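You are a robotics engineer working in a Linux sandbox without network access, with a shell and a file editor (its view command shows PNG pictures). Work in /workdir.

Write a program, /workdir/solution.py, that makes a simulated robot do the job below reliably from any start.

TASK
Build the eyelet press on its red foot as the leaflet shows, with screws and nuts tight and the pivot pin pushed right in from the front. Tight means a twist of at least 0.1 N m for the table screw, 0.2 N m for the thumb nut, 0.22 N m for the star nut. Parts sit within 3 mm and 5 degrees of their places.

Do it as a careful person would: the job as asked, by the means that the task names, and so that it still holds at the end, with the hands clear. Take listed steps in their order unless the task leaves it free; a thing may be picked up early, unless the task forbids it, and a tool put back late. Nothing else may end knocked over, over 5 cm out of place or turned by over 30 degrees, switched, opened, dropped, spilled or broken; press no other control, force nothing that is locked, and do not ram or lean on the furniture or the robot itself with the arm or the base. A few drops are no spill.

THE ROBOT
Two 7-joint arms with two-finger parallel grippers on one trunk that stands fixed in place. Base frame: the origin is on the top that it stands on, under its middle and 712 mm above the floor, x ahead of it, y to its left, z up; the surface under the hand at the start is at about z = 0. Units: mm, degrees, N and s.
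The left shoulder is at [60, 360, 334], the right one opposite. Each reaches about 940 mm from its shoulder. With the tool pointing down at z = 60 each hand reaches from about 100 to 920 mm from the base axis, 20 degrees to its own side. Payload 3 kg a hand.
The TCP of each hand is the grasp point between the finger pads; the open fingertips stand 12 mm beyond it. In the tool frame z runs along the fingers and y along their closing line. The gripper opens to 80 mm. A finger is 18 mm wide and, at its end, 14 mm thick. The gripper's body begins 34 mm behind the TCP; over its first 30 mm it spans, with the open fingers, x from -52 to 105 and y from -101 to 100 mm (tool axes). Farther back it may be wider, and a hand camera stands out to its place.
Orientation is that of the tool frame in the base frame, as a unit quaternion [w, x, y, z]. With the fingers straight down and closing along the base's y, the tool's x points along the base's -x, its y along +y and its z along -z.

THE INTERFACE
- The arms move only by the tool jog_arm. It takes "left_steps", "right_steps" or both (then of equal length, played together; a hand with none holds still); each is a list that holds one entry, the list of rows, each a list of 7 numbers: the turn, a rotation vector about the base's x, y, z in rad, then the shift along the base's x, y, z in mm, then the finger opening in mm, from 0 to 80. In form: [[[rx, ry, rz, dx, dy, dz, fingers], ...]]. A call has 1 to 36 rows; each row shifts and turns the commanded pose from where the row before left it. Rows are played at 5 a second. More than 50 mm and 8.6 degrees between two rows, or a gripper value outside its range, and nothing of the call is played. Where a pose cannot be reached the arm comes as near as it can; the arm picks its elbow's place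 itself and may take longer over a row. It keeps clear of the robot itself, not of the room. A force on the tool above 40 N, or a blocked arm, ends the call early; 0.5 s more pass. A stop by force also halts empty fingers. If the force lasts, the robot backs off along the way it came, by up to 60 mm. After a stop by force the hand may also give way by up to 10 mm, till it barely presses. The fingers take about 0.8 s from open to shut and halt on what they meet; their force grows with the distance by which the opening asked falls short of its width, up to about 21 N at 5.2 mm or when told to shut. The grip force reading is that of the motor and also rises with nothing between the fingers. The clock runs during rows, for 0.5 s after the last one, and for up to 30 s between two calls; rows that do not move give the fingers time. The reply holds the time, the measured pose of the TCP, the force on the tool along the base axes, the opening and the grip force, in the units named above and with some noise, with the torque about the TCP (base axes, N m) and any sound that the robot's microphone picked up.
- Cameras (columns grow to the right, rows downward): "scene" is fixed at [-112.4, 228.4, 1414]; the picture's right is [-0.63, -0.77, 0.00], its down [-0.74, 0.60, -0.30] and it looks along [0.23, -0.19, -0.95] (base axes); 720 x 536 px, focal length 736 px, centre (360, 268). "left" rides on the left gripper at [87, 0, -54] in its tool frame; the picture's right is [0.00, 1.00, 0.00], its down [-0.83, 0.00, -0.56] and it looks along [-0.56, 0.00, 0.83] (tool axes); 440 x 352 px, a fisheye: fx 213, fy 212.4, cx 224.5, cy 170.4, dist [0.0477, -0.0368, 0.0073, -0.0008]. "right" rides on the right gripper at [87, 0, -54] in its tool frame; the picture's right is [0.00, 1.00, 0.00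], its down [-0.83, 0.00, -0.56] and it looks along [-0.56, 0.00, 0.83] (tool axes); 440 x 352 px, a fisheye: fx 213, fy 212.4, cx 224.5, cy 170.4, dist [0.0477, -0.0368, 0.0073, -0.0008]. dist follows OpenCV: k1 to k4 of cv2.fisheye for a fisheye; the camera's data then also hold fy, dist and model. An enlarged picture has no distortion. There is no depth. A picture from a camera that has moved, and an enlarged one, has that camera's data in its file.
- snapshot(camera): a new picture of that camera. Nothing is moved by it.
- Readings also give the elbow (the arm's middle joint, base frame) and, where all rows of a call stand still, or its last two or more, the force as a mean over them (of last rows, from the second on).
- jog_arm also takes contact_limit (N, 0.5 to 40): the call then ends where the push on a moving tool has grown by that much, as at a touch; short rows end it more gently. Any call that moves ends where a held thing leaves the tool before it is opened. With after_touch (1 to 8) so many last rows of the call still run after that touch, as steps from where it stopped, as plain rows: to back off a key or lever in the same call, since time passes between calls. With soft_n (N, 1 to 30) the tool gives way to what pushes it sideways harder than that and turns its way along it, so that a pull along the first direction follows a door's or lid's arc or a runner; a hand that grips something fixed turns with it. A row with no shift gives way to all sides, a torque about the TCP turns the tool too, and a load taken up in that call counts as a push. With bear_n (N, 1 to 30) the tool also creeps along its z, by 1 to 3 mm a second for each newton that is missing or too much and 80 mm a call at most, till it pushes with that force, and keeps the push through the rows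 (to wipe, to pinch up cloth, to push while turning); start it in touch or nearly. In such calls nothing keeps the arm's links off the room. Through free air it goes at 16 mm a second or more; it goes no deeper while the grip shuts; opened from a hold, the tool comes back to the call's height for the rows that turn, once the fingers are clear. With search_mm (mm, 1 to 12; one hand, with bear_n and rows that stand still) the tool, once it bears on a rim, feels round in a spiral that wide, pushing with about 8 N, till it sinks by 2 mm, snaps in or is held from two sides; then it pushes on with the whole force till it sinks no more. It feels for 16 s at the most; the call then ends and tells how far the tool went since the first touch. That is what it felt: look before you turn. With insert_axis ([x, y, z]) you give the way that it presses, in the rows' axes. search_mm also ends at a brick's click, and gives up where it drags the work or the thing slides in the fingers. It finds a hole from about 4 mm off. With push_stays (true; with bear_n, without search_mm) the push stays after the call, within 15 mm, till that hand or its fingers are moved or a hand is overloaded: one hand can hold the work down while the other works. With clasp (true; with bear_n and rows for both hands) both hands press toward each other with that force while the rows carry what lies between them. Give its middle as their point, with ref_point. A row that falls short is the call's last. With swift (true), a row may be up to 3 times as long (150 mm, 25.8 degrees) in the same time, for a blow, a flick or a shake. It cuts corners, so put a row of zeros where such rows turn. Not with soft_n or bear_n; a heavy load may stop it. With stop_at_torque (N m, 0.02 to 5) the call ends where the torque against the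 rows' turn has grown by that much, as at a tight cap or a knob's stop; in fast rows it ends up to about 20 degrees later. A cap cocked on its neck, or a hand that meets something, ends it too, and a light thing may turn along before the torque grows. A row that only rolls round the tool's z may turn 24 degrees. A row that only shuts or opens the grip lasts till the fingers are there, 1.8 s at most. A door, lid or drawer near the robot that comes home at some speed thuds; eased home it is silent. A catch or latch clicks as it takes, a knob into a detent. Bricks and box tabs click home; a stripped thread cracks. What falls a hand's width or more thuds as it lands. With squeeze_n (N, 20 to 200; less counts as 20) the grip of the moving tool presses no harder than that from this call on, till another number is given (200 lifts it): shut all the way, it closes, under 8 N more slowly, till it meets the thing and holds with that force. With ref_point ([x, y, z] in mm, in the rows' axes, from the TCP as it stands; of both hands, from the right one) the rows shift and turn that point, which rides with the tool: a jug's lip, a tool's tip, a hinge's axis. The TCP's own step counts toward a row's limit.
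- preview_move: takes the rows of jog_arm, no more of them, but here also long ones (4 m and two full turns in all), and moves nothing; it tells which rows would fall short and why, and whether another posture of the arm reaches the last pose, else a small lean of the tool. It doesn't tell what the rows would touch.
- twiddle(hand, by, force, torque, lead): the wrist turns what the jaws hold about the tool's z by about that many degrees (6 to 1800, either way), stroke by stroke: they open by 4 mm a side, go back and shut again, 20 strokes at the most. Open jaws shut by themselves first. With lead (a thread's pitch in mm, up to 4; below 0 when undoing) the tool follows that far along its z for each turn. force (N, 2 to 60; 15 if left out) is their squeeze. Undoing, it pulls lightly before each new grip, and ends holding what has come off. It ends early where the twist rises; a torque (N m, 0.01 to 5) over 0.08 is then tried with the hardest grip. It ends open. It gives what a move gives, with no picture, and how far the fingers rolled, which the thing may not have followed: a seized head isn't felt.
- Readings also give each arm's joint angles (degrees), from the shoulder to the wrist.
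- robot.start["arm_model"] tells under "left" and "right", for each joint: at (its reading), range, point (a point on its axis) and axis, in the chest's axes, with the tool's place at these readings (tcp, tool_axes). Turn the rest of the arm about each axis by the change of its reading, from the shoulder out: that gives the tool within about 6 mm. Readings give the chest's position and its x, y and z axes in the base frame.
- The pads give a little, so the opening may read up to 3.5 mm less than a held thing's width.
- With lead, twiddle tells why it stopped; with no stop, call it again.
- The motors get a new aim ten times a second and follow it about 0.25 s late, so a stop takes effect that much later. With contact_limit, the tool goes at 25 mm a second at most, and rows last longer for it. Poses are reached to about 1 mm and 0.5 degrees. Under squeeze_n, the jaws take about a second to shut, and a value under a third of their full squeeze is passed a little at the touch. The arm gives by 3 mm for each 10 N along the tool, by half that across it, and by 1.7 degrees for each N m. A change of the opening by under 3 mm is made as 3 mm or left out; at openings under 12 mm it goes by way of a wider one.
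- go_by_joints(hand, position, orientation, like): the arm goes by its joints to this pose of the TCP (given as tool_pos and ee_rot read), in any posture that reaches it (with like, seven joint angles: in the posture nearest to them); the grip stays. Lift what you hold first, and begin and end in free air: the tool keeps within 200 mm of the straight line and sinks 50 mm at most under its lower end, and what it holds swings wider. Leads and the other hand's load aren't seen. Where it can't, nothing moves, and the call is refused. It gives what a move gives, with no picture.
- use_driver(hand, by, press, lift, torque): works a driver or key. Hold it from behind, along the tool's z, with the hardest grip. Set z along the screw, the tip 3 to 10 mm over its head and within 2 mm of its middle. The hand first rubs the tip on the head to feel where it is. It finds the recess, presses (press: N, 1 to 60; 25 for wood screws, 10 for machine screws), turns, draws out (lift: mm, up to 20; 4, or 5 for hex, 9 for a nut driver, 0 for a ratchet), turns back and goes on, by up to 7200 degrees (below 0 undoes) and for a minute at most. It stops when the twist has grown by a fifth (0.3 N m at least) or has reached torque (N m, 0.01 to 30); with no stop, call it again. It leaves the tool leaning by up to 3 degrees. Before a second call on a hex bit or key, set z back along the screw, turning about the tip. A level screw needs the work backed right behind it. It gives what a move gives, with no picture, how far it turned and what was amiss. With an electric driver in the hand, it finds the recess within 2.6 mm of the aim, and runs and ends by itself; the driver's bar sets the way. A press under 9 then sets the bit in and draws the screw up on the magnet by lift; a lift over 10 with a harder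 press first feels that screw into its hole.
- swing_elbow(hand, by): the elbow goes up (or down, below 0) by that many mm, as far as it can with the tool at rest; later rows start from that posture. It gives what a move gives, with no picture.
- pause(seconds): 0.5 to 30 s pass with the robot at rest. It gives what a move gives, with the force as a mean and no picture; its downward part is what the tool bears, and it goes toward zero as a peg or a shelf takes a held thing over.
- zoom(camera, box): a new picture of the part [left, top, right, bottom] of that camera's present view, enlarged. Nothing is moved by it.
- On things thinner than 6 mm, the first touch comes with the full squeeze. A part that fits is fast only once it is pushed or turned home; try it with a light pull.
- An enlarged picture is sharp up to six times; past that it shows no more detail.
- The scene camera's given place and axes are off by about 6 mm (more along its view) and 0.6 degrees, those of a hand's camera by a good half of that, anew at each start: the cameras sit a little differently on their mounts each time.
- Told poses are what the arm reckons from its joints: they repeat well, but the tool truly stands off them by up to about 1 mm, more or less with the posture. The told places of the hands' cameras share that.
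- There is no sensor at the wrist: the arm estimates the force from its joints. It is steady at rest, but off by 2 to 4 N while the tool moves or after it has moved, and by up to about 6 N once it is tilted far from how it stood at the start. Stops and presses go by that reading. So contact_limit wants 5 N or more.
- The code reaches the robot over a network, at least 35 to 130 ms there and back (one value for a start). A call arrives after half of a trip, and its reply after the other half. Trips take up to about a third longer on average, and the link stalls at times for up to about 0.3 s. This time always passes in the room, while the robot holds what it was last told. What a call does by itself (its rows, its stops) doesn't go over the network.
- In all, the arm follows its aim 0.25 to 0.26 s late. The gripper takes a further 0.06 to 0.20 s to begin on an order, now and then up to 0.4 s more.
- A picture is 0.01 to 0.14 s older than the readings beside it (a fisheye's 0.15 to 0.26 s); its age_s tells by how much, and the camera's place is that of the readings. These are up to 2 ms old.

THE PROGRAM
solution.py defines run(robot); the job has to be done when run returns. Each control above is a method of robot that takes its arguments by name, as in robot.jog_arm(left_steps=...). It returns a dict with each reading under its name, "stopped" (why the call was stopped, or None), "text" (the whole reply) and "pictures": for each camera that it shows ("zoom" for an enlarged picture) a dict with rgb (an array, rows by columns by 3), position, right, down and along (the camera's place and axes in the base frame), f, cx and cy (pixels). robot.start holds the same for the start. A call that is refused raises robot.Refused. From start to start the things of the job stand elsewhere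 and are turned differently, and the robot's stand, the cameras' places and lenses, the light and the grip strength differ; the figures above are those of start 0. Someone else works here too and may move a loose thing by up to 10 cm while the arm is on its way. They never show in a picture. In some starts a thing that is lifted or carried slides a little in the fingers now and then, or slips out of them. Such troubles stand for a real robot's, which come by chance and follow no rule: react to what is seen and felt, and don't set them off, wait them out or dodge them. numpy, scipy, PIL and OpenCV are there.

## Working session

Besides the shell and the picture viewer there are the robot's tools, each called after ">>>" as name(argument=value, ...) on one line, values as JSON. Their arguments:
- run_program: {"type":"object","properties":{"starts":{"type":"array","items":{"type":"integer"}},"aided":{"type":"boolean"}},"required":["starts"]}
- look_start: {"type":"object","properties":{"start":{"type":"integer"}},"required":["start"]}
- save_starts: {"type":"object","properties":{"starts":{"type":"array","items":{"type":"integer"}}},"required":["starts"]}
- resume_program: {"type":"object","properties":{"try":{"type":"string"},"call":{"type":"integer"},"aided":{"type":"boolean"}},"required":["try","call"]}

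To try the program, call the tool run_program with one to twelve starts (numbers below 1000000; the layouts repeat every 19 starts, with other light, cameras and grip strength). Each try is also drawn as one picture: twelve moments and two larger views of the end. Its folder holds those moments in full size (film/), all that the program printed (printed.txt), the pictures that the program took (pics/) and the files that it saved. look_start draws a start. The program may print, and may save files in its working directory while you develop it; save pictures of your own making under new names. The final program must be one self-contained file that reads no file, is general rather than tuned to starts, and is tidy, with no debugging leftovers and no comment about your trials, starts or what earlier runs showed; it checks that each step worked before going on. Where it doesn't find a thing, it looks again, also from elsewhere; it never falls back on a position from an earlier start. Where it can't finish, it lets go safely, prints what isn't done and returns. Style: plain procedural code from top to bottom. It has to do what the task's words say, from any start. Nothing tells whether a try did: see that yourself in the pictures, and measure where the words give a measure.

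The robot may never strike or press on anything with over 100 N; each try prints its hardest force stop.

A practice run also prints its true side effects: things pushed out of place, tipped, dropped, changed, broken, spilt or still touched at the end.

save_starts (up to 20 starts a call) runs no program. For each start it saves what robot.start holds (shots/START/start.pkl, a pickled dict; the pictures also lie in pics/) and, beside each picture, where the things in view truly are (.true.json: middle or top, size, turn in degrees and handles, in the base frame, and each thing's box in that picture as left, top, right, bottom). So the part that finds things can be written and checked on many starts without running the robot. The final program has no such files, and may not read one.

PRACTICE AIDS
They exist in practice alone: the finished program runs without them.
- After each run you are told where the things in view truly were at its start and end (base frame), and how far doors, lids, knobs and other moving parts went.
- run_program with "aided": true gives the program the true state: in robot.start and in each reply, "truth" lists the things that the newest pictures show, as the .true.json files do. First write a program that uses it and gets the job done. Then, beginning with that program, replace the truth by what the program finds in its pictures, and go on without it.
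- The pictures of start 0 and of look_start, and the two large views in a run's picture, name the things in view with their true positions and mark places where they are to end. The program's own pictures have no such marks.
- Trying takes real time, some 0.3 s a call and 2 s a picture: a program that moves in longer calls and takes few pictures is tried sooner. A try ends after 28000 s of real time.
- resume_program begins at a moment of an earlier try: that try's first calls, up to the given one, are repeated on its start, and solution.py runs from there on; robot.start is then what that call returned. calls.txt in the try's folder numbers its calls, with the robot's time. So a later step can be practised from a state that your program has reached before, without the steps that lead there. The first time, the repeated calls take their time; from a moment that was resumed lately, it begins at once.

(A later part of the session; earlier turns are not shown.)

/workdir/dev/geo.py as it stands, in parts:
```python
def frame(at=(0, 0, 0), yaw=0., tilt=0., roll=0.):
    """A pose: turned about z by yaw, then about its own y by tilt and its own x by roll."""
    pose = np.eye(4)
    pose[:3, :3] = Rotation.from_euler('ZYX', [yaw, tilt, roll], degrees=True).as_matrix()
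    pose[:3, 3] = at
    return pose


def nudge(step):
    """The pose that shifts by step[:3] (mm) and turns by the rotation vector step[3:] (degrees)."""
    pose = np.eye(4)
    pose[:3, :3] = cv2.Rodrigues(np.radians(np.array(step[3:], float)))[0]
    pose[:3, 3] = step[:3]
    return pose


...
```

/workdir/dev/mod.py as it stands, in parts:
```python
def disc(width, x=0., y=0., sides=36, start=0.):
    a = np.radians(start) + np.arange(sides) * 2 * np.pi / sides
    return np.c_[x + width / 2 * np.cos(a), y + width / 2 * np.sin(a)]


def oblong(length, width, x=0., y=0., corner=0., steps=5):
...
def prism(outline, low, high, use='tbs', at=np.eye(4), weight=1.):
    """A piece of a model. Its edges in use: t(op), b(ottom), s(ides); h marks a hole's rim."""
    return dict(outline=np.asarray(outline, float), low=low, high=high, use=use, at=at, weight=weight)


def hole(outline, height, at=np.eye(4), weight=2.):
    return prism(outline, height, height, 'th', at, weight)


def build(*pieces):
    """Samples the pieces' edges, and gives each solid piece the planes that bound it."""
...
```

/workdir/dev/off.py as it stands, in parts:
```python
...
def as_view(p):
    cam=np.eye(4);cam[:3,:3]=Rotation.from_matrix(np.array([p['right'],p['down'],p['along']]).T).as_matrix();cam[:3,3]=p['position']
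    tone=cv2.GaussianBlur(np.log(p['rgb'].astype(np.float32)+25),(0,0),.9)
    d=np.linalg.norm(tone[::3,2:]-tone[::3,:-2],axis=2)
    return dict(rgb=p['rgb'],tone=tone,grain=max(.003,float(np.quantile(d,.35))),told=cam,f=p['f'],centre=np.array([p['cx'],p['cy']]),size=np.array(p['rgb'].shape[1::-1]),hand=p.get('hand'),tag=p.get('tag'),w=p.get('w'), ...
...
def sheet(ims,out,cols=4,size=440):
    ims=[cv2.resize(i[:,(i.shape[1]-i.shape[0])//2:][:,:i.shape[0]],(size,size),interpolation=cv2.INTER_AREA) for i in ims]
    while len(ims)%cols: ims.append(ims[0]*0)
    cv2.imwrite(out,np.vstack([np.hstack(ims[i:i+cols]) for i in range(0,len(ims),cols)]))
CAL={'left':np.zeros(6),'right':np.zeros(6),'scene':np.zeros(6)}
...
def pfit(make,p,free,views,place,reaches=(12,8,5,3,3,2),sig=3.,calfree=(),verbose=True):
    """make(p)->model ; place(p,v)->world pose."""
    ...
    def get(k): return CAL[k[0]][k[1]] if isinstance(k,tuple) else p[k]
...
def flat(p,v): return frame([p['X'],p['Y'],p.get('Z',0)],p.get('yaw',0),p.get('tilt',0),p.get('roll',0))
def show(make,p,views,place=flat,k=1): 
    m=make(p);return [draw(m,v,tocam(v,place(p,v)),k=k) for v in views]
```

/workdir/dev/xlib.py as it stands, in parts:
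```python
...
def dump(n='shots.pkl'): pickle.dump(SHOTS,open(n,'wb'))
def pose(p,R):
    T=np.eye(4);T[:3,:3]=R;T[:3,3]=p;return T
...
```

View /workdir/tmp/a.png

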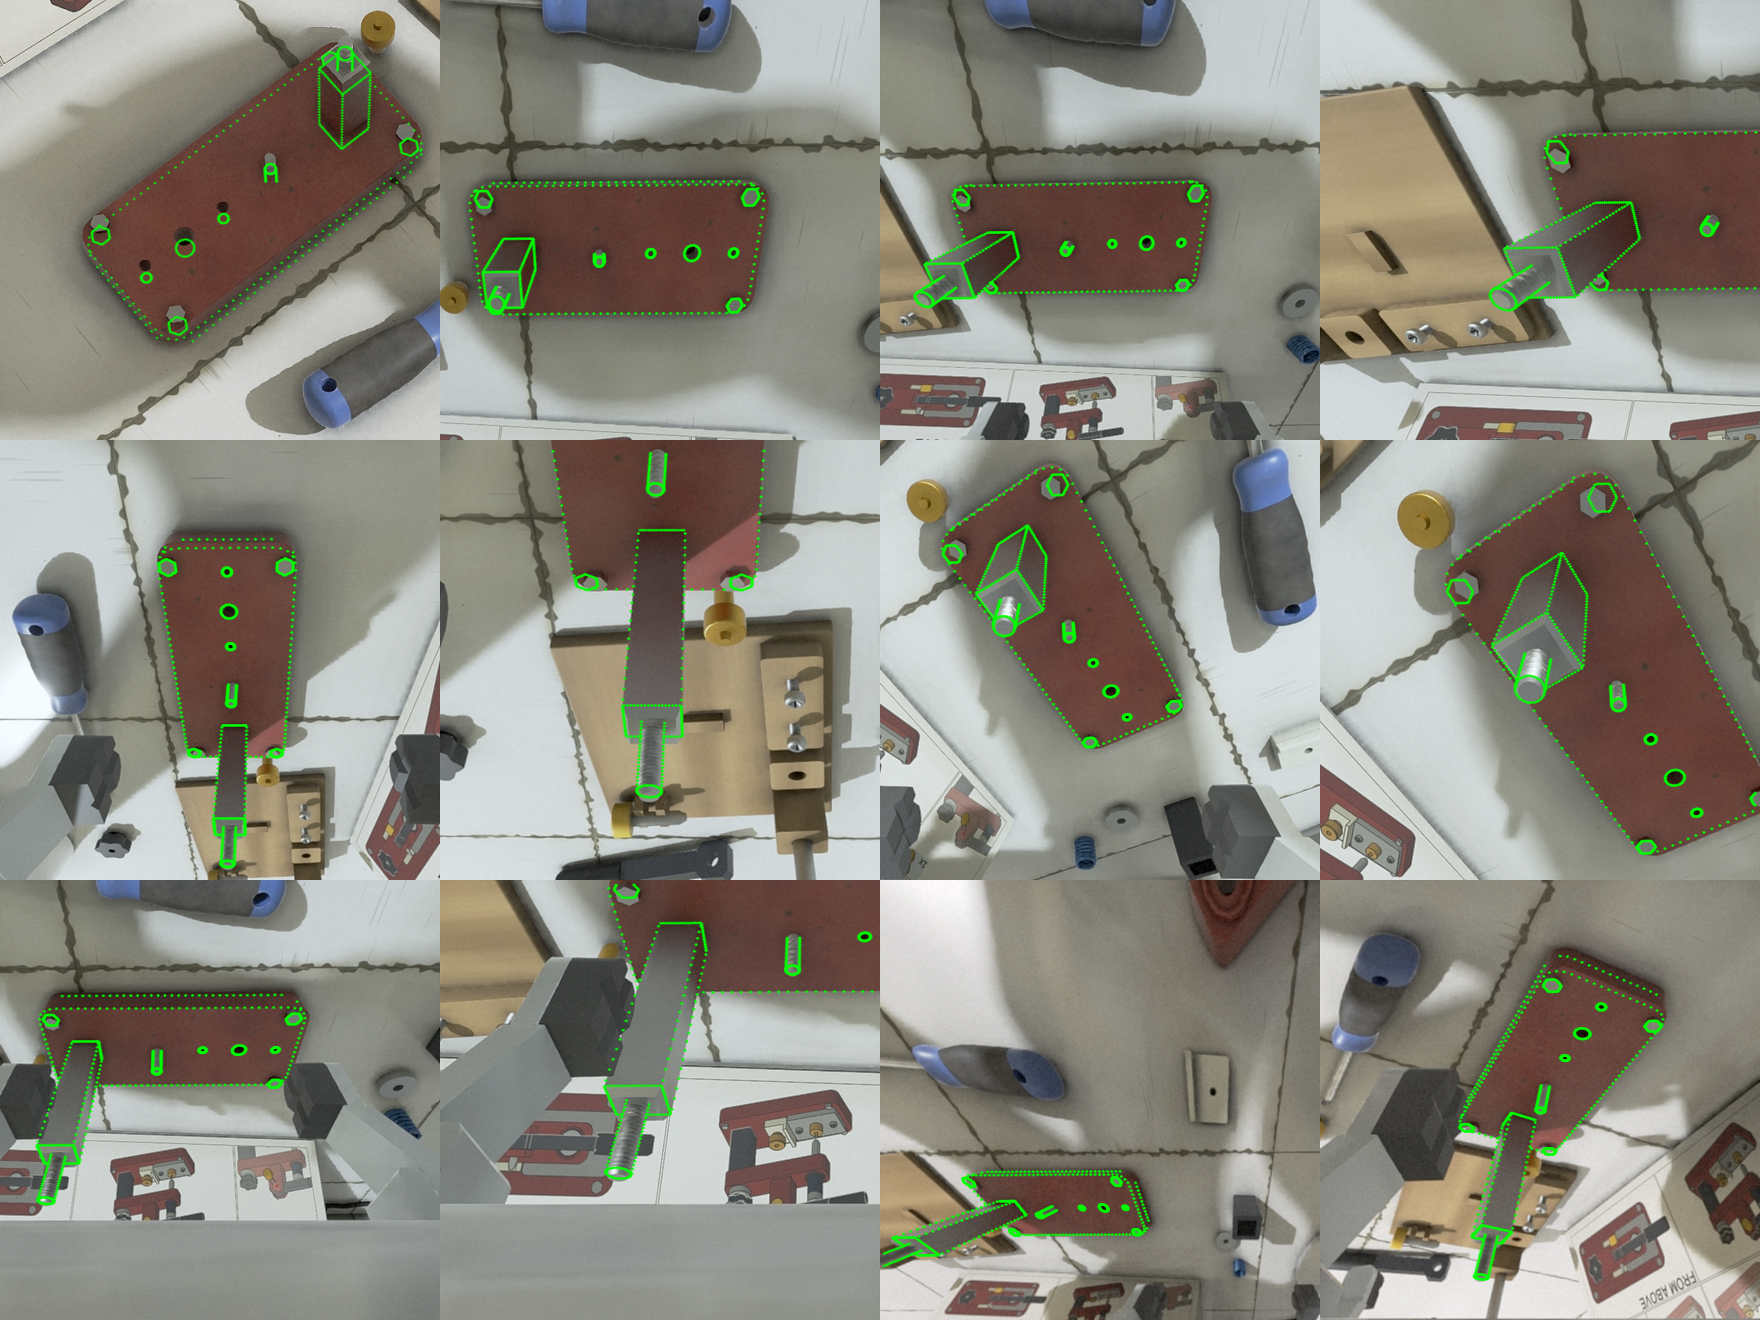

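```bash
cd /workdir; cat > tmp/t.py <<'EOF'
exec(open('dev/off.py').read())
V=[as_view(s) for r in ('005','006') for s in pickle.load(open(f'runs/{r}_start0/shots.pkl','rb'))]
for i,v in enumerate(V): v['i']=i
CAL.update(pickle.load(open('tmp/cal0.pkl','rb')))
def foot(p):
    return build(prism(oblong(p['L'],p['W'],p['cx'],0,p['r']),0,p['H']),
      hole(disc(p['d0']),p['H']),hole(disc(p['d1'],p['s']),p['H']),hole(disc(p['d1'],-p['s']),p['H']),
      *[prism(disc(p['bd'],p['bx'+a],b*p['by'+a],6,p['ba']),p['H'],p['H']+p['bh'],'t') for a in '01' for b in (1,-1)],
      prism(disc(p['sd'],p['sx']),p['H'],p['sh'],'ts'),prism(oblong(p['pw'],p['pw'],p['px']),p['H'],p['ph']),prism(oblong(p['cw'],p['cw'],p['px']),p['ph'],p['ch'],'t'),prism(disc(p['td'],p['px']),p['ph'],p['th'],'ts'))
p=dict(L=190,W=84,cx=52,r=12,H=16,d0=10,d1=6,s=28,bd=11,bx0=-33,by0=35,bx1=137,by1=32,ba=0,bh=4,sd=6,sx=63,sh=36,pw=20,px=117,ph=94,cw=16,ch=97,td=8,th=117,X=333.4,Y=-35.2,yaw=-89.84)
vs=[v for v in V if v['tag'] in('foot','post')]
hv=[v for v in vs if v['hand']=='right']
CAL['right'][2]-=1
p=pfit(foot,p,[k for k in p if k!='H'],hv,flat,(8,5,5,3,3,2),calfree=['right'])
CAL['scene'][3]=-.4
p=pfit(foot,p,[],[v for v in vs if v['hand']!='right'],flat,(30,20,12,8,5,3,3,2),calfree=['left','scene'])
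ims=show(foot,p,vs[:1]+vs[4:5]+vs[8:9]+vs[10:11])
def perview(p,v): return flat(p,v)@nudge([p.get('x%d'%v['i'],0),p.get('y%d'%v['i'],0),p.get('z%d'%v['i'],0),0,0,0])
def do(name,make,p,free,ids=None,first=(30,20,12)):
    vs=[v for v in V if v['tag'] in name.split() and v['hand']!='scene'] if ids is None else [V[i] for i in ids]
    print(name,[(v['i'],v['hand'][0]) for v in vs])
    ex=[a+str(v['i']) for v in vs for a in 'xyz']
    p=dict(p,**{k:0 for k in ex})
    p=pfit(make,p,['yaw']+ex,vs,perview,first,verbose=False,sig=2)
    p=pfit(make,p,free.split()+ex,vs,perview,(10,8,5,3,3,2),verbose=False,sig=2)
    print('  ',{k:round(float(p[k]),2) for k in free.split()},[round(float(p[k]),1) for k in ex])
    return show(make,p,vs,perview)
def table(p): return build(prism(oblong(80,54,corner=p['r']),0,8),hole(disc(p['d0']),8),hole(disc(p['d1'],p['s']),8),hole(disc(p['d1'],-p['s']),8))
ims+=do('table',table,dict(r=5,d0=11,d1=6.6,s=28,X=210,Y=265,yaw=10),'r d0 d1 s yaw')[:3]
def guide(p): return build(prism(oblong(36,48,corner=p['r']),0,p['h']),prism(oblong(p['t'],48,-18+p['t']/2),p['h'],18),hole(disc(p['d'],p['hx']),p['h']))
ims+=do('guide',guide,dict(r=2,h=6,t=4,d=6.6,hx=5,X=218,Y=109,yaw=87),'r h t d hx yaw')[:3]
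def tube(p): return build(prism(oblong(32,32,corner=p['r']),0,60),hole(oblong(p['w'],p['w']),60))
ims+=do('tube',tube,dict(r=3,w=21,X=340,Y=147,yaw=178),'r w yaw')[-2:]
def collar(p): return build(prism(disc(32),0,8),hole(disc(p['d']),8))
ims+=do('collar',collar,dict(d=9,X=397,Y=121,yaw=0),'d')[:2]
def spring(p): return build(prism(disc(p['D']),p['b'],p['h']),hole(disc(p['d']),p['h']))
ims+=do('spring',spring,dict(D=23,d=16,b=2,h=24,X=450,Y=143,yaw=0),'D d b h')[1:3]
sheet(ims,'tmp/a.png')
pickle.dump(CAL,open('tmp/cal1.pkl','wb'))
EOF
python3 tmp/t.py
```

```text
L=193.49(0.40) W=83.68(0.21) cx=50.15(0.22) r=11.71(0.74) d0=10.41(0.37) d1=5.72(0.22) s=28.04(0.16) bd=11.12(0.21) bx0=-32.96(0.26) by0=35.08(0.21) bx1=137.12(0.25) by1=31.07(0.17) ba=0.36(2.34) bh=4.35(0.27) sd=6.20(0.16) sx=63.03(0.19) sh=36.18(0.42) pw=20.06(0.11) px=117.05(0.19) ph=94.35(0.25) cw=16.52(0.18) ch=97.69(0.24) td=8.02(0.14) th=117.02(0.26) X=333.37(0.10) Y=-35.27(0.15) yaw=-89.84(0.08) | med res 0.27
right [-0.87 -0.18 -2.33  0.16 -0.3   0.16]
 | med res 0.38
left [ 1.34 -3.77  2.75 -0.07  0.    0.08]
scene [ 1.18  2.4   0.65 -0.3  -0.1  -0.25]
table [(80, 'l'), (82, 'l'), (85, 'l'), (88, 'l'), (123, 'r')]
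   {'r': 4.21, 'd0': 10.87, 'd1': 6.65, 's': 27.99, 'yaw': 10.26} [-0.8, -0.3, -3.5, -0.6, 0.5, -3.6, 0.2, 0.8, -3.6, 0.3, 0.8, -3.5, -1.4, -0.6, -2.9]
guide [(79, 'l'), (81, 'l'), (84, 'l'), (87, 'l'), (91, 'l')]
   {'r': 2.08, 'h': 6.06, 't': 3.86, 'd': 6.59, 'hx': 5.36, 'yaw': 86.81} [-1.4, 0.1, 0.2, 1.0, 0.1, 0.5, 0.2, -1.0, 1.3, 0.2, -1.0, 1.3, -0.1, 0.2, 2.8]
tube [(25, 'r'), (72, 'l'), (76, 'l')]
   {'r': 3.23, 'w': 20.95, 'yaw': 178.28} [1.6, -0.9, -4.4, 0.3, 0.4, -4.3, -0.2, 0.5, -4.3]
collar [(26, 'r'), (73, 'l'), (77, 'l')]
   {'d': 9.02} [-1.7, -0.6, -3.4, -1.3, -0.8, -2.5, 0.3, -0.4, 0.7]
spring [(27, 'r'), (74, 'l'), (78, 'l')]
   {'D': 22.3, 'd': 16.43, 'b': 2.26, 'h': 23.72} [-0.3, 1.4, -0.4, 1.5, -0.8, -1.1, 1.3, -1.1, -0.9]
```

View /workdir/tmp/a.png

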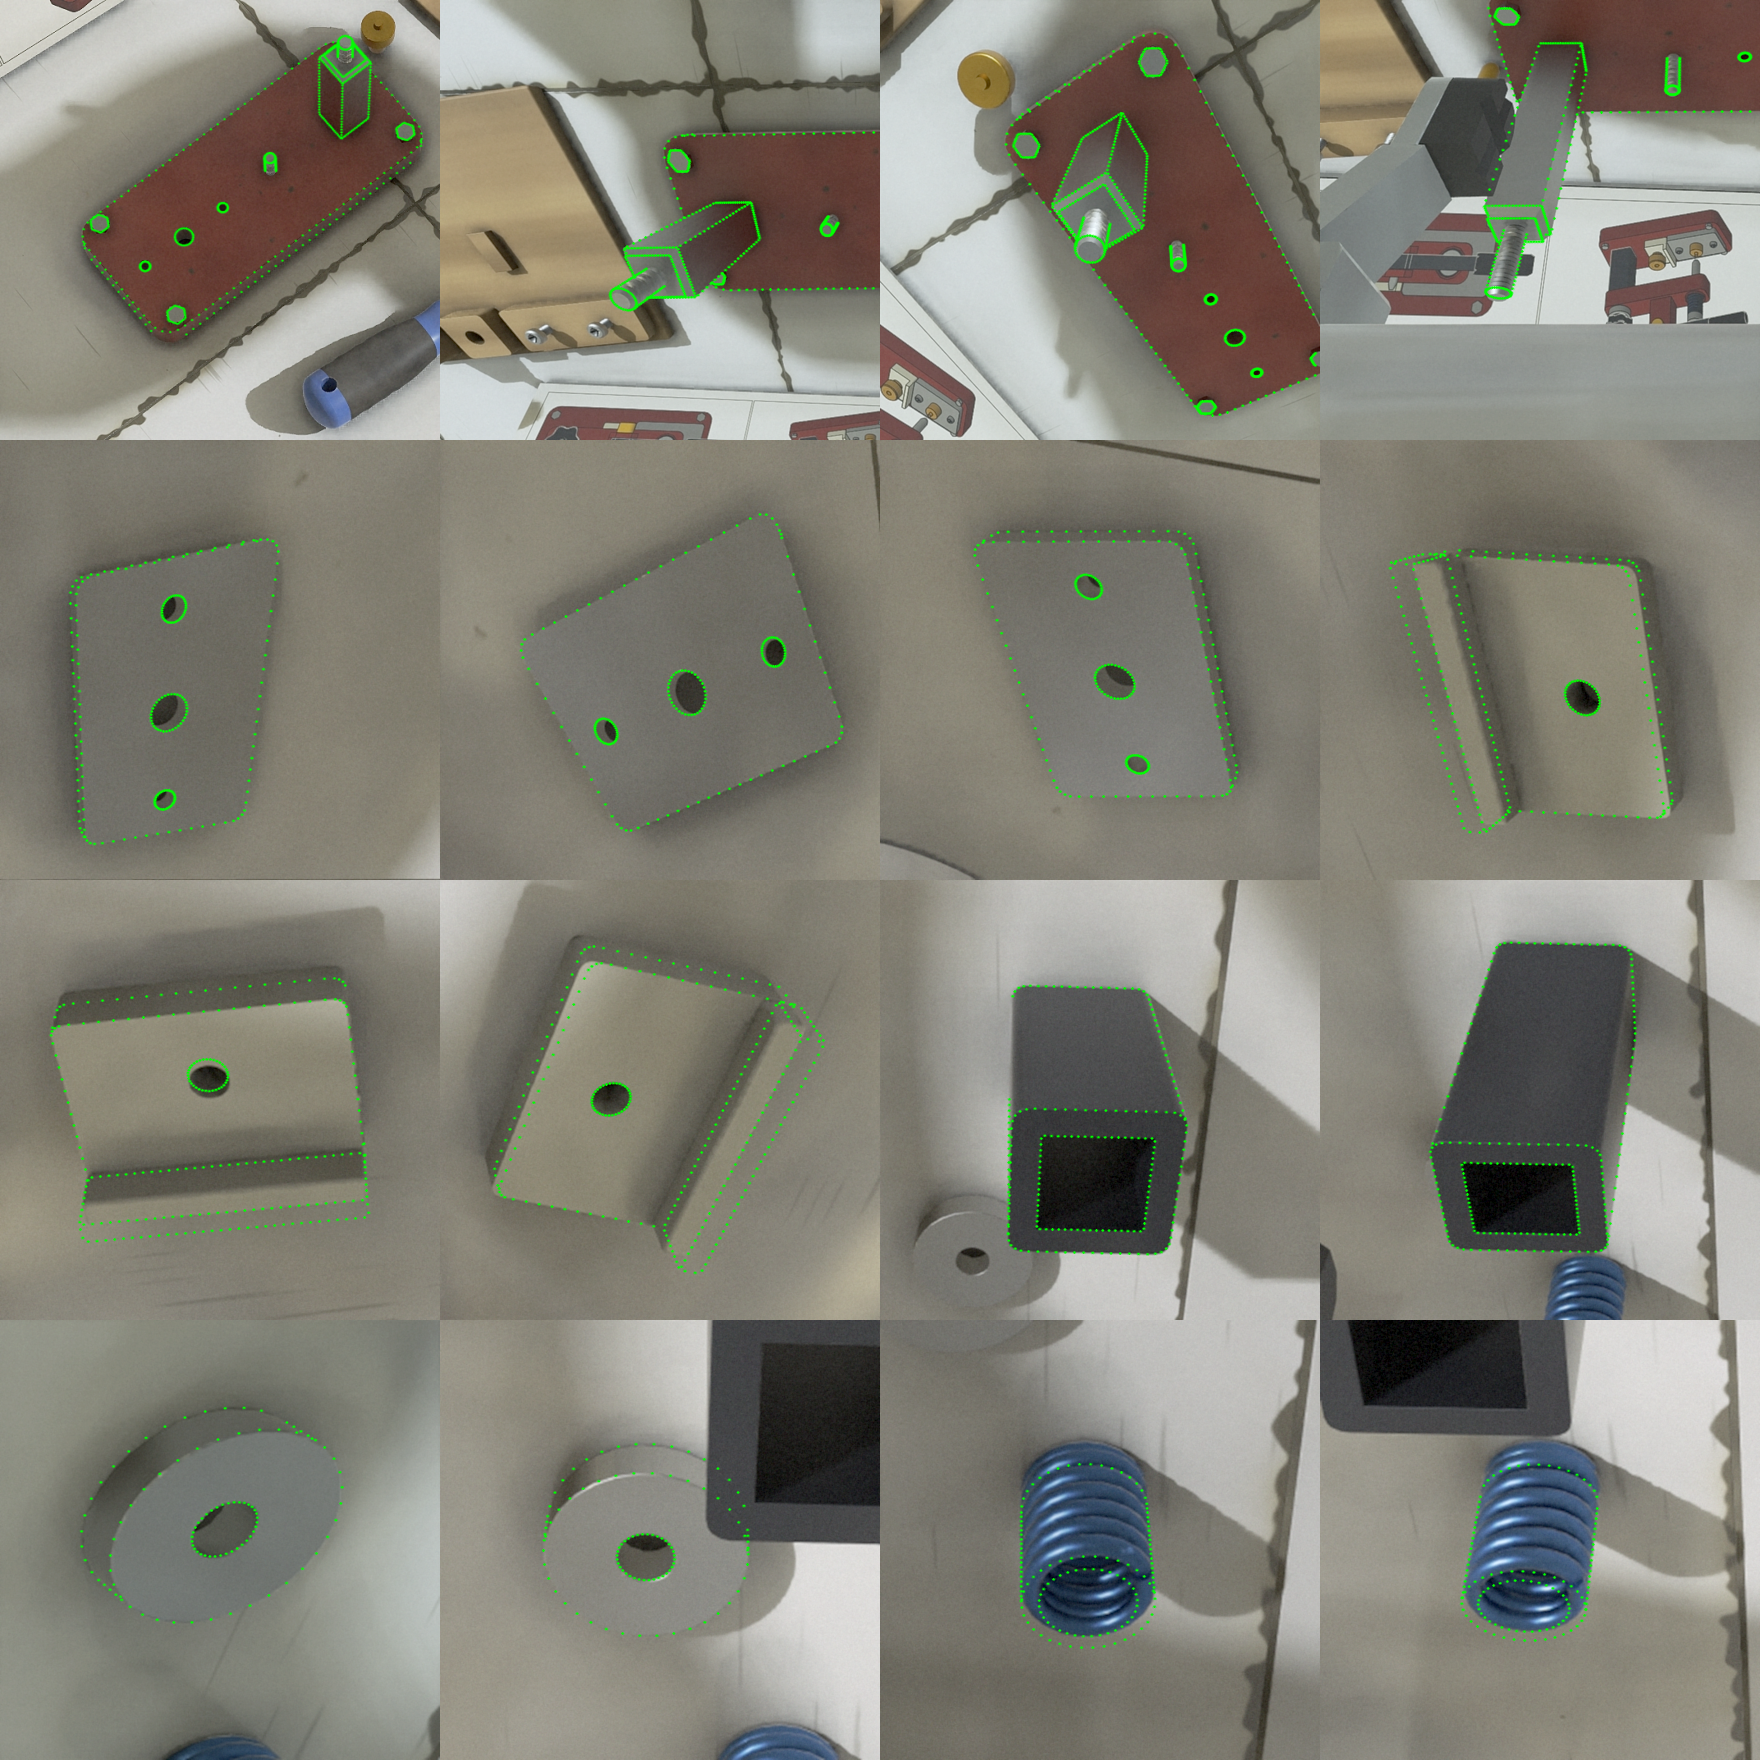

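```bash
cd /workdir; cat > tmp/h.py <<'EOF'
exec(open('dev/off.py').read())
V=[as_view(s) for r in ('005','006') for s in pickle.load(open(f'runs/{r}_start0/shots.pkl','rb'))]
for i,v in enumerate(V): v['i']=i
def perview(p,v): return nudge([p.get('x%d'%v['i'],0),p.get('y%d'%v['i'],0),p.get('z%d'%v['i'],0),0,0,0])@flat(p,v)
def do(name,make,p,free,ids=None,first=(20,12,8),skip=(),second=(10,8,5,3,3,2),pose='X Y yaw'):
    vs=[v for v in V if v['tag'] in name.split() and v['hand']!='scene' and v['i'] not in skip] if ids is None else [V[i] for i in ids]
    print(name,[(v['i'],v['hand'][0]) for v in vs])
    p=pfit(make,p,pose.split(),vs,flat,first,verbose=False,sig=2)
    p=pfit(make,p,list(dict.fromkeys(free.split()+pose.split())),vs,flat,second,verbose=False,sig=2)
    ex=[a+str(v['i']) for v in vs for a in 'xyz']
    p=dict(p,**{k:0 for k in ex})
    p=pfit(make,p,free.split()+ex,vs,perview,(5,3,3,2),verbose=False,sig=.6)
    print('  ',{k:round(float(p[k]),2) for k in free.split()+pose.split()},[round(float(p[k]),1) for k in ex])
    return show(make,p,vs,perview)
EOF
cat > tmp/t.py <<'EOF'
exec(open('tmp/h.py').read())
CAL.update(pickle.load(open('tmp/cal1.pkl','rb')))
def foot(p):
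    return build(prism(oblong(p['L'],p['W'],p['cx'],0,p['r']),0,p['H']),
      hole(disc(p['d0']),p['H']),hole(disc(p['d1'],p['s']),p['H']),hole(disc(p['d1'],-p['s']),p['H']),
      *[prism(disc(p['bd'],p['bx'+a],b*p['by'+a],6,p['ba']),p['H'],p['H']+p['bh'],'t') for a in '01' for b in (1,-1)],
      prism(disc(p['sd'],p['sx']),p['H'],p['sh'],'ts'),prism(oblong(p['pw'],p['pw'],p['px']),p['H'],p['ph']),prism(oblong(p['cw'],p['cw'],p['px']),p['ph'],p['ch'],'t'),prism(disc(p['td'],p['px']),p['ph'],p['th'],'ts'))
p=dict(L=194,W=84,cx=50,r=12,H=20,d0=10.4,d1=5.7,s=28,bd=11,bx0=-33,by0=35,bx1=137,by1=31,ba=0,bh=4.3,sd=6,sx=63,sh=40,pw=20,px=117,ph=98,cw=16.5,ch=101.7,td=8,th=121,X=333.4,Y=-35.2,yaw=-89.84)
vs=[v for v in V if v['tag'] in('foot','post')]
for h in ('left','right'): CAL[h][:3]+=[0,.56*4,-.83*4]
CAL['scene'][2]-=4
p=pfit(foot,p,[k for k in p if k!='H'],vs,flat,(8,5,5,3,3,2),calfree=['right','left','scene'])
pickle.dump(CAL,open('tmp/cal2.pkl','wb'))
ims=[]
def guide(p): return build(prism(oblong(36,48,corner=p['r']),0,p['h']),prism(oblong(p['t'],48,-18+p['t']/2),p['h'],18),hole(disc(p['d'],p['hx']),p['h']))
ims+=do('guide',guide,dict(r=2,h=8,t=4,d=6.6,hx=5,X=218,Y=109,yaw=87),'r h t d hx')[1:5:3]
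def tube(p): return build(prism(oblong(32,32,corner=p['r']),0,60),hole(oblong(p['w'],p['w']),60))
do('tube',tube,dict(r=3,w=21,X=340,Y=147,yaw=178),'r w')
def spring(p): return build(prism(disc(p['D']),p['b'],p['h']),hole(disc(p['d']),p['h']))
ims+=do('spring',spring,dict(D=23,d=16,b=2,h=24,X=450,Y=143,yaw=0),'D d b h')[1:2]
def anvil(p): return build(prism(disc(20),p['a'],p['b']),prism(disc(p['d']),p['c'],p['a'],'sb'),prism(disc(p['n']),p['b'],34,'t'))
ims+=do('anvil',anvil,dict(a=20,b=30,c=1,d=10,n=4,X=362,Y=-200,yaw=0),'a b c d n',skip=(35,44,69))[-3:]
def thumb(p): return build(prism(disc(p['D']),p['a'],p['b']),prism(disc(p['d']),0,p['a'],'sb'),prism(disc(p['t']),p['b'],16,'t'),hole(disc(p['n']),16))
ims+=do('thumb',thumb,dict(D=26,a=5,b=15,t=24,d=16,n=6,X=187,Y=-267,yaw=0),'D a b t d n')[::2]
def star(p):
    a=np.radians(np.arange(72)*5.);r=p['R']+p['A']*np.cos(6*a)
    return build(prism(np.c_[r*np.cos(a),r*np.sin(a)],p['a'],16,'tb'),prism(disc(p['d']),0,p['a'],'sb'),hole(disc(p['n']),16))
ims+=do('star',star,dict(R=16.7,A=1.8,a=6,d=18,n=8,X=186,Y=-352,yaw=-65),'R A a d n')[::2]
def ram(p): return build(prism(disc(22),p['a'],88),prism(disc(p['d']),30,p['a'],'s'))
ims+=do('ram',ram,dict(a=80,d=12,X=413,Y=-403,Z=8,yaw=0),'a d')[-2:]
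def screw(p): return build(prism(disc(11),p['a'],p['b']),prism(disc(p['t']),p['b'],22,'t'),prism(disc(p['d']),10,p['a'],'s'))
ims+=do('screw',screw,dict(a=17,b=21,t=9,d=5.5,X=399,Y=-258,Z=8,yaw=0),'a b t d',skip=(37,41,47,53,62,70))[-2:]
def pin(p): return build(prism(disc(19),p['a'],48),prism(disc(p['d']),p['t'],p['a'],'s'),prism(disc(p['n']),0,p['t'],'b'))
ims+=do('pin',pin,dict(a=36,t=6,n=4,d=8,X=317+24*np.cos(np.radians(6)),Y=-410+24*np.sin(np.radians(6)),Z=20,yaw=6,tilt=-90),'a t n d',pose='X Y Z yaw')[-3:-1]
sheet(ims,'tmp/a.png')
EOF
python3 tmp/t.py
```

```text
L=193.66(0.32) W=83.67(0.17) cx=50.05(0.18) r=11.85(0.58) d0=10.31(0.31) d1=5.76(0.18) s=28.04(0.13) bd=11.07(0.18) bx0=-33.04(0.21) by0=35.03(0.17) bx1=137.12(0.22) by1=31.10(0.13) ba=0.44(2.14) bh=4.29(0.21) sd=6.16(0.13) sx=63.06(0.15) sh=40.46(0.34) pw=20.06(0.09) px=117.03(0.16) ph=98.54(0.21) cw=16.46(0.15) ch=101.73(0.21) td=8.02(0.12) th=121.18(0.22) X=333.45(0.09) Y=-35.26(0.13) yaw=-89.90(0.07) | med res 0.30
right [-0.75  2.25 -5.73  0.19 -0.32  0.19]
left [ 1.71 -1.55 -0.38 -0.08 -0.06  0.08]
scene [ 1.19  1.19 -2.79 -0.3  -0.11 -0.23]
guide [(79, 'l'), (81, 'l'), (84, 'l'), (87, 'l'), (91, 'l')]
   {'r': 2.07, 'h': 10.04, 't': 4.99, 'd': 6.61, 'hx': 3.88, 'X': 218.11, 'Y': 109.9, 'yaw': 86.92} [-0.1, -0.6, -0.0, -0.2, -0.3, 0.0, 0.2, 0.1, -0.0, 0.2, 0.1, -0.0, -0.4, -0.1, -0.1]
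tube [(25, 'r'), (72, 'l'), (76, 'l')]
   {'r': 3.47, 'w': 20.9, 'X': 339.64, 'Y': 146.76, 'yaw': 178.21} [-1.1, 0.6, 0.2, -0.0, 0.0, -0.1, 0.2, -0.0, -0.0]
spring [(27, 'r'), (74, 'l'), (78, 'l')]
   {'D': 22.09, 'd': 15.66, 'b': 2.03, 'h': 24.54, 'X': 448.07, 'Y': 142.24, 'yaw': 0.31} [-0.0, 0.0, 0.0, 0.1, -0.1, 0.1, -0.1, 0.3, -0.2]
anvil [(24, 'r'), (30, 'r'), (50, 'r'), (104, 'r'), (114, 'r')]
   {'a': 20.47, 'b': 29.91, 'c': 1.29, 'd': 9.81, 'n': 3.39, 'X': 361.78, 'Y': -200.73, 'yaw': -0.07} [0.1, 0.1, -0.0, 0.0, 0.0, -0.0, 0.1, -0.0, 0.1, -0.2, 0.2, 0.0, 0.1, 0.4, 0.4]
thumb [(38, 'r'), (66, 'r'), (67, 'r'), (116, 'r'), (119, 'r')]
   {'D': 25.78, 'a': 6.8, 'b': 15.92, 't': 25.79, 'd': 15.06, 'n': 6.27, 'X': 186.27, 'Y': -267.95, 'yaw': 0.36} [-0.1, 0.0, 0.1, 0.0, -0.0, -0.0, -0.0, 0.1, -0.1, 0.3, 0.3, -0.2, -0.0, 0.2, 0.2]
star [(39, 'r'), (65, 'r'), (115, 'r'), (118, 'r')]
   {'R': 17.25, 'A': 1.93, 'a': 4.87, 'd': 18.13, 'n': 8.54, 'X': 185.91, 'Y': -353.71, 'yaw': -64.74} [0.1, -0.1, 0.0, -0.0, 0.1, -0.0, -0.0, 0.3, 0.1, -0.0, 0.1, 0.1]
ram [(43, 'r'), (49, 'r'), (102, 'r'), (107, 'r')]
   {'a': 79.51, 'd': 11.76, 'X': 412.77, 'Y': -403.1, 'yaw': 0.06} [-0.1, -0.1, -0.0, -0.1, -0.1, 0.1, 0.0, 0.0, 0.0, 0.0, 0.1, -0.1]
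screw [(101, 'r'), (106, 'r'), (113, 'r')]
   {'a': 17.68, 'b': 20.49, 't': 8.97, 'd': 5.92, 'X': 398.52, 'Y': -258.37, 'yaw': 0.07} [-0.0, -0.1, -0.1, -0.1, 0.0, -0.1, 0.2, 0.4, 0.2]
pin [(40, 'r'), (46, 'r'), (52, 'r'), (58, 'r'), (60, 'r'), (61, 'r'), (68, 'r'), (100, 'r'), (105, 'r'), (110, 'r'), (117, 'r')]
   {'a': 36.07, 't': 6.0, 'n': 4.04, 'd': 8.05, 'X': 340.55, 'Y': -407.67, 'Z': 21.19, 'yaw': 5.06} [-0.1, -0.1, 0.0, -0.1, -0.3, 0.4, 0.2, 0.2, -0.1, 0.0, -0.0, 0.0, 0.0, -0.0, -0.1, 0.1, -0.2, 0.2, -0.1, -0.2, 0.0, -0.2, -0.1, -0.0, -0.0, 0.3, -0.3, -0.1, 0.1, -0.1, -0.0, 0.0, 0.0]
```

View /workdir/tmp/a.png

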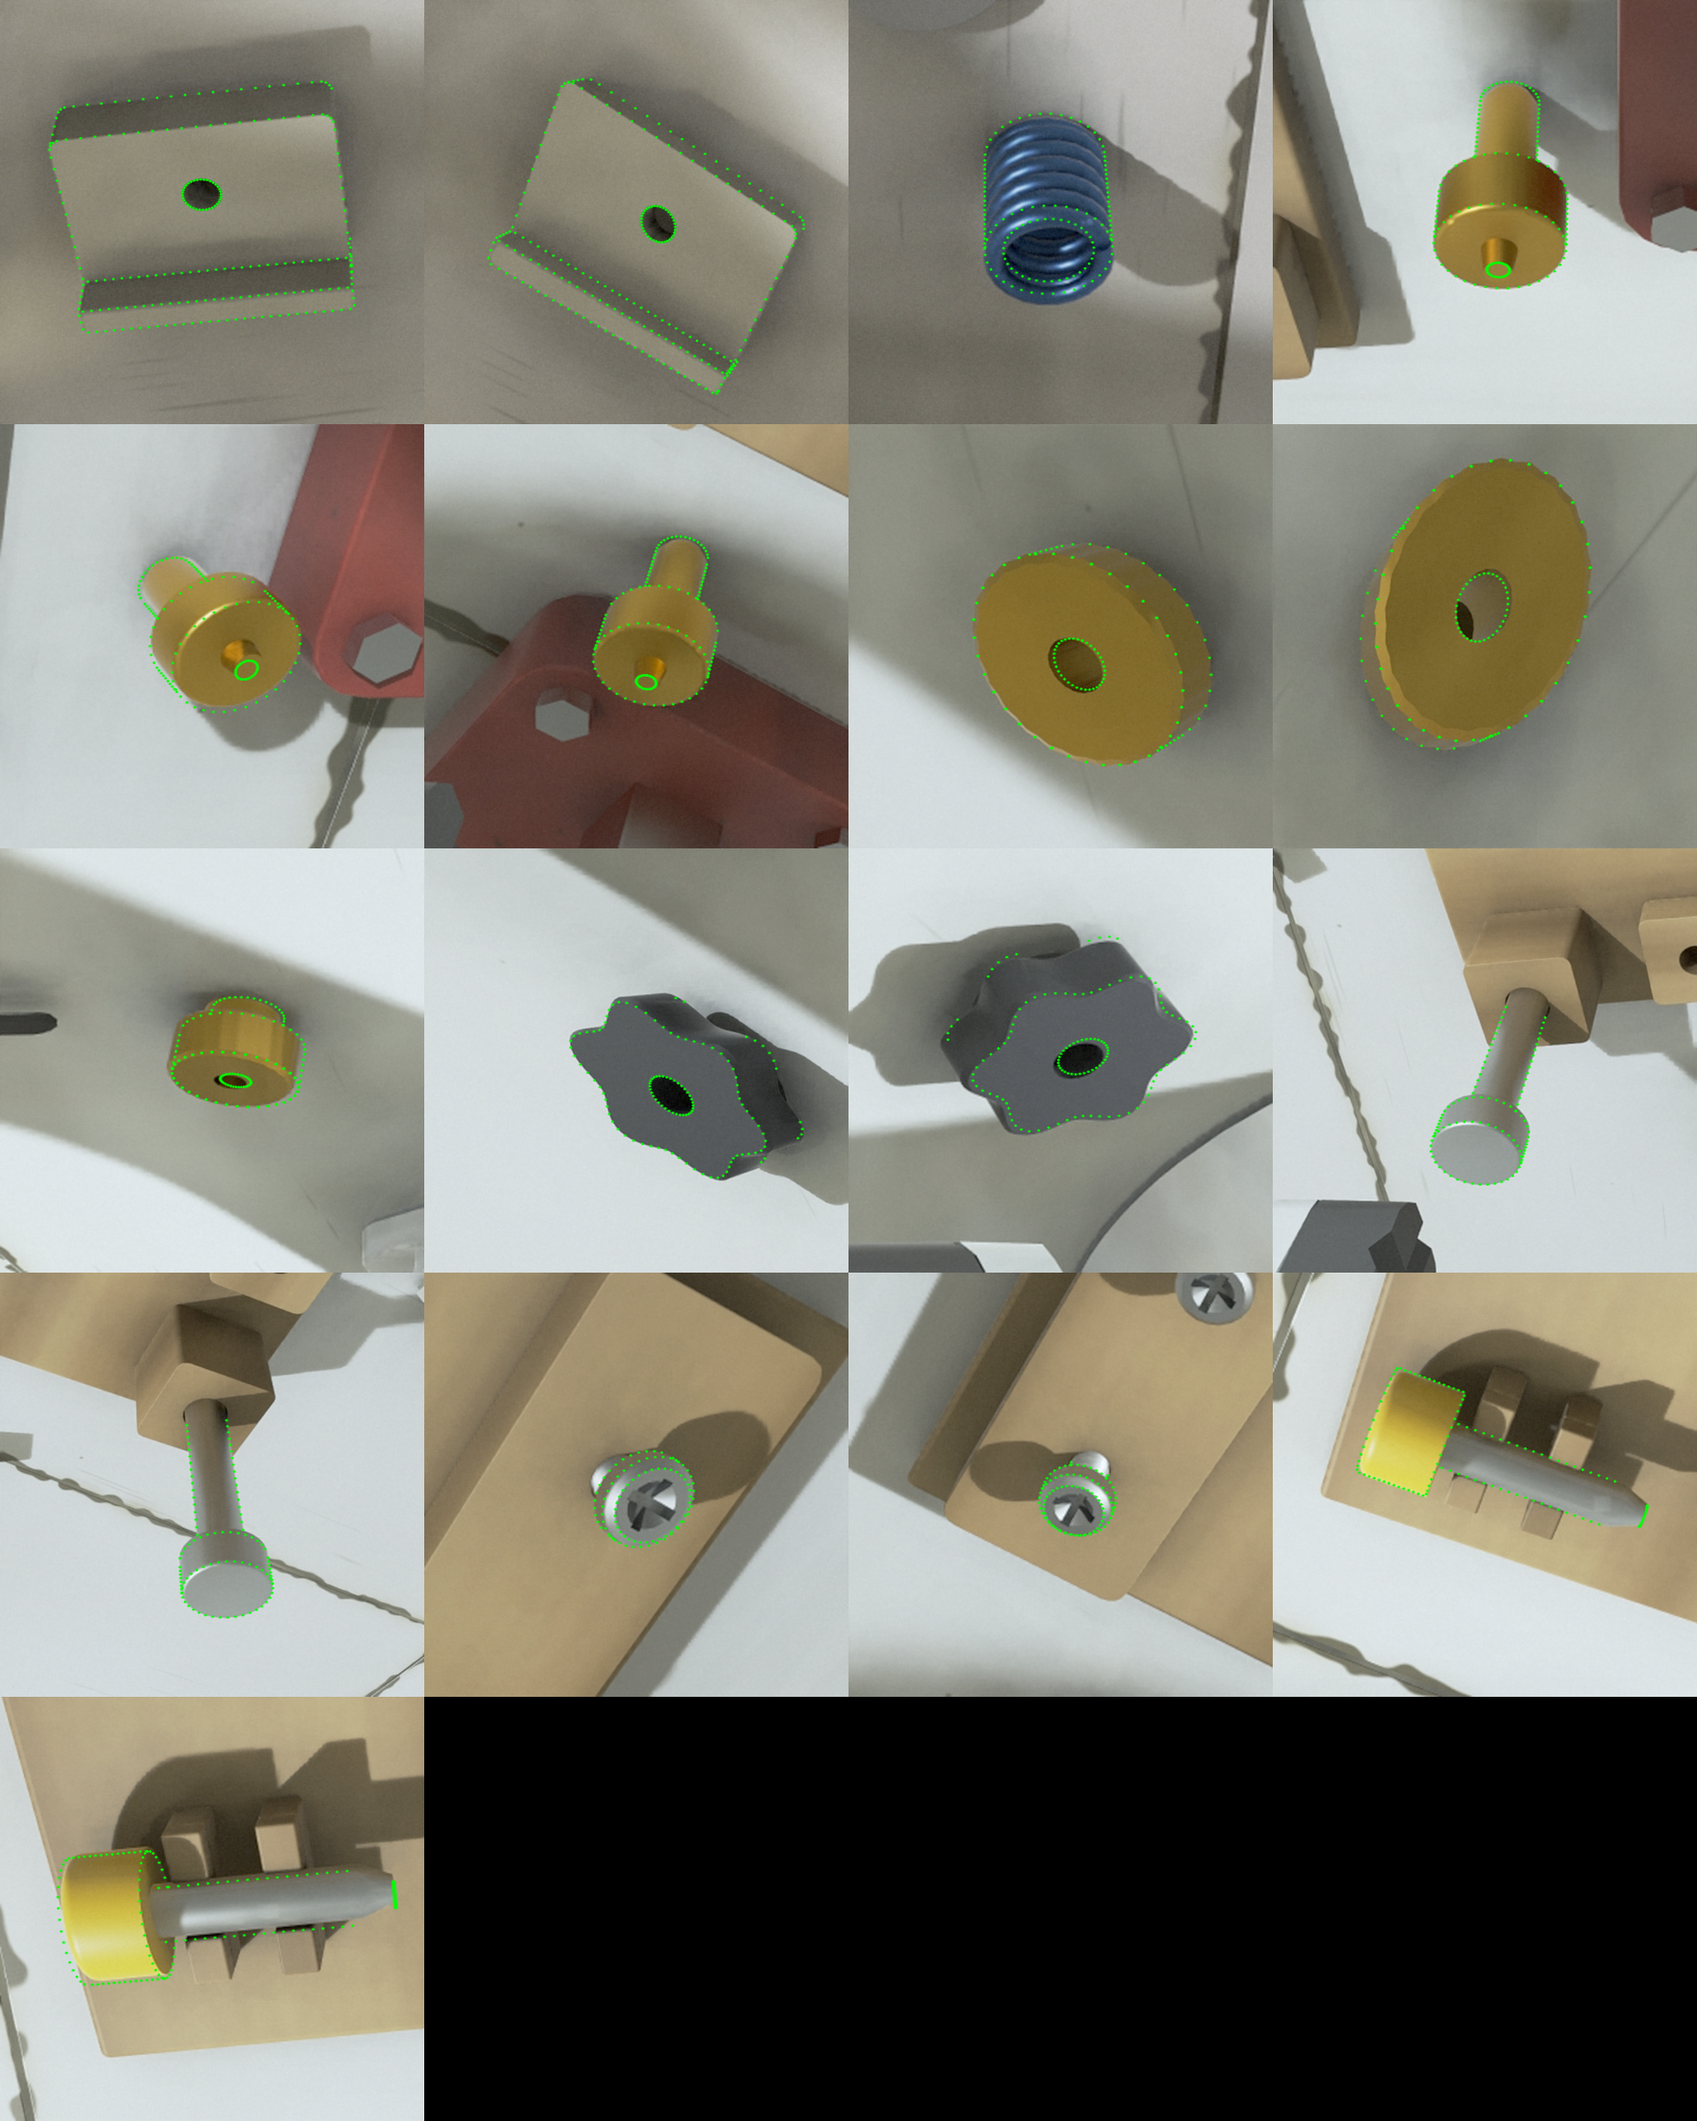

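```bash
cd /workdir
cat > tmp/t.py <<'EOF'
exec(open('tmp/h.py').read())
CAL.update(pickle.load(open('tmp/cal2.pkl','rb')))
ims=[]
SIDE=frame(roll=90)   # outline (x,z), extruded along -y
def octo(x0,x1,z0,z1,c0,c1): return [[x0+c0,z0],[x1-c0,z0],[x1,z0+c0],[x1,z1-c1],[x1-c1,z1],[x0+c1,z1],[x0,z1-c1],[x0,z0+c0]]
def arm(p):
    ch=[[p['f0'],p['H']],[p['f1'],p['H']],[p['f1'],78-p['c2']],[p['f1']-p['c'],78],[p['f0']+p['c'],78],[p['f0'],78-p['c2']]]
    return build(prism(oblong(156,34,p['cx'],0,p['r']),0,p['H']),hole(oblong(p['q'],p['q'],117),p['H']),hole(disc(p['d']),p['H']),
      prism(disc(p['R'],sides=12,start=p['st']),p['H'],p['rh'],'t'),
      prism(ch,p['w0'],p['w1'],at=SIDE),prism(ch,-p['w1'],-p['w0'],at=SIDE),
      hole(disc(p['pd'],p['px'],p['pz']),p['w1'],SIDE),hole(disc(p['pd'],p['px'],-p['pz']),p['w1'],frame(roll=-90)),
      prism(oblong(p['t0'],2*p['w0'],p['f0']+p['t0']/2),p['H'],p['h0'],'t'),prism(oblong(p['t1'],2*p['w0'],p['f1']-p['t1']/2),p['H'],p['h1'],'t'))
c=rz=frame([91,177,0],126)@[-58,0,0,1]
ims+=do('arm fork bush',arm,dict(cx=58,r=8,H=22,q=21,d=13,R=31,st=0,rh=25,f0=40,f1=74,c=7,c2=7,w0=7.5,w1=14,pd=8.5,px=57,pz=64,t0=4,t1=4,h0=54,h1=70,X=c[0],Y=c[1],yaw=126),
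  'cx r H q d R st rh f0 f1 c c2 w0 w1 pd px pz t0 t1 h0 h1',second=(15,12,10,8,5,3,3,2),ids=[83,86,121,122,126,127,128])
def lever(p):
    return build(prism(octo(p['x0'],p['x1'],-12,12,p['c'],p['c']),-p['w'],p['w'],at=SIDE),hole(disc(p['d']),p['w'],SIDE),hole(disc(p['d']),p['w'],frame(roll=-90)),
      prism(oblong(p['x0']-p['g'],2*p['bw'],(p['x0']+p['g'])/2),p['b0'],p['b1'],'tb'),prism(disc(p['D'],-p['gz']),p['e'],p['g'],'bs',at=frame(tilt=90)))
c=frame([306,-518,0],23)@[59,0,0,1]
ims+=do('lever leverhead',lever,dict(x0=-12,x1=12,c=4,w=7,d=8.5,g=-80,bw=6,b0=-7,b1=7,D=18,gz=0,e=-130,X=c[0],Y=c[1],Z=12,yaw=23,tilt=-1.3),'x0 x1 c w d g bw b0 b1 D gz e',pose='X Y yaw tilt',ids=[56,111,112,120,109])
sheet(ims,'tmp/a.png')
EOF
python3 tmp/t.py
```

```text
arm fork bush [(83, 'l'), (86, 'l'), (121, 'r'), (122, 'r'), (126, 'r'), (127, 'r'), (128, 'r')]
   {'cx': 59.04, 'r': 7.77, 'H': 21.26, 'q': 20.56, 'd': 13.0, 'R': 30.89, 'st': 0.05, 'rh': 24.52, 'f0': 34.64, 'f1': 73.5, 'c': 6.74, 'c2': 7.26, 'w0': 6.71, 'w1': 12.72, 'pd': 8.12, 'px': 58.13, 'pz': 64.25, 't0': 1.19, 't1': 5.2, 'h0': 58.87, 'h1': 70.32, 'X': 124.22, 'Y': 129.06, 'yaw': 125.76} [0.2, 0.0, -0.1, -0.0, 0.2, 0.0, -0.1, 0.1, 0.1, -0.1, 0.1, 0.1, -0.0, -0.1, 0.1, -0.0, 0.0, 0.0, 0.1, -0.0, 0.0]
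lever leverhead [(56, 'r'), (111, 'r'), (112, 'r'), (120, 'r'), (109, 'r')]
   {'x0': -12.1, 'x1': 12.0, 'c': 4.02, 'w': 5.81, 'd': 9.04, 'g': -80.31, 'bw': 5.67, 'b0': -6.42, 'b1': 7.07, 'D': 17.02, 'gz': 0.68, 'e': -128.68, 'X': 359.71, 'Y': -494.81, 'yaw': 23.02, 'tilt': -0.95} [0.1, -0.3, 0.8, -0.0, 0.1, -0.1, 0.0, 0.0, -0.0, 0.2, -0.0, -0.0, -0.0, -0.2, 0.1]
```

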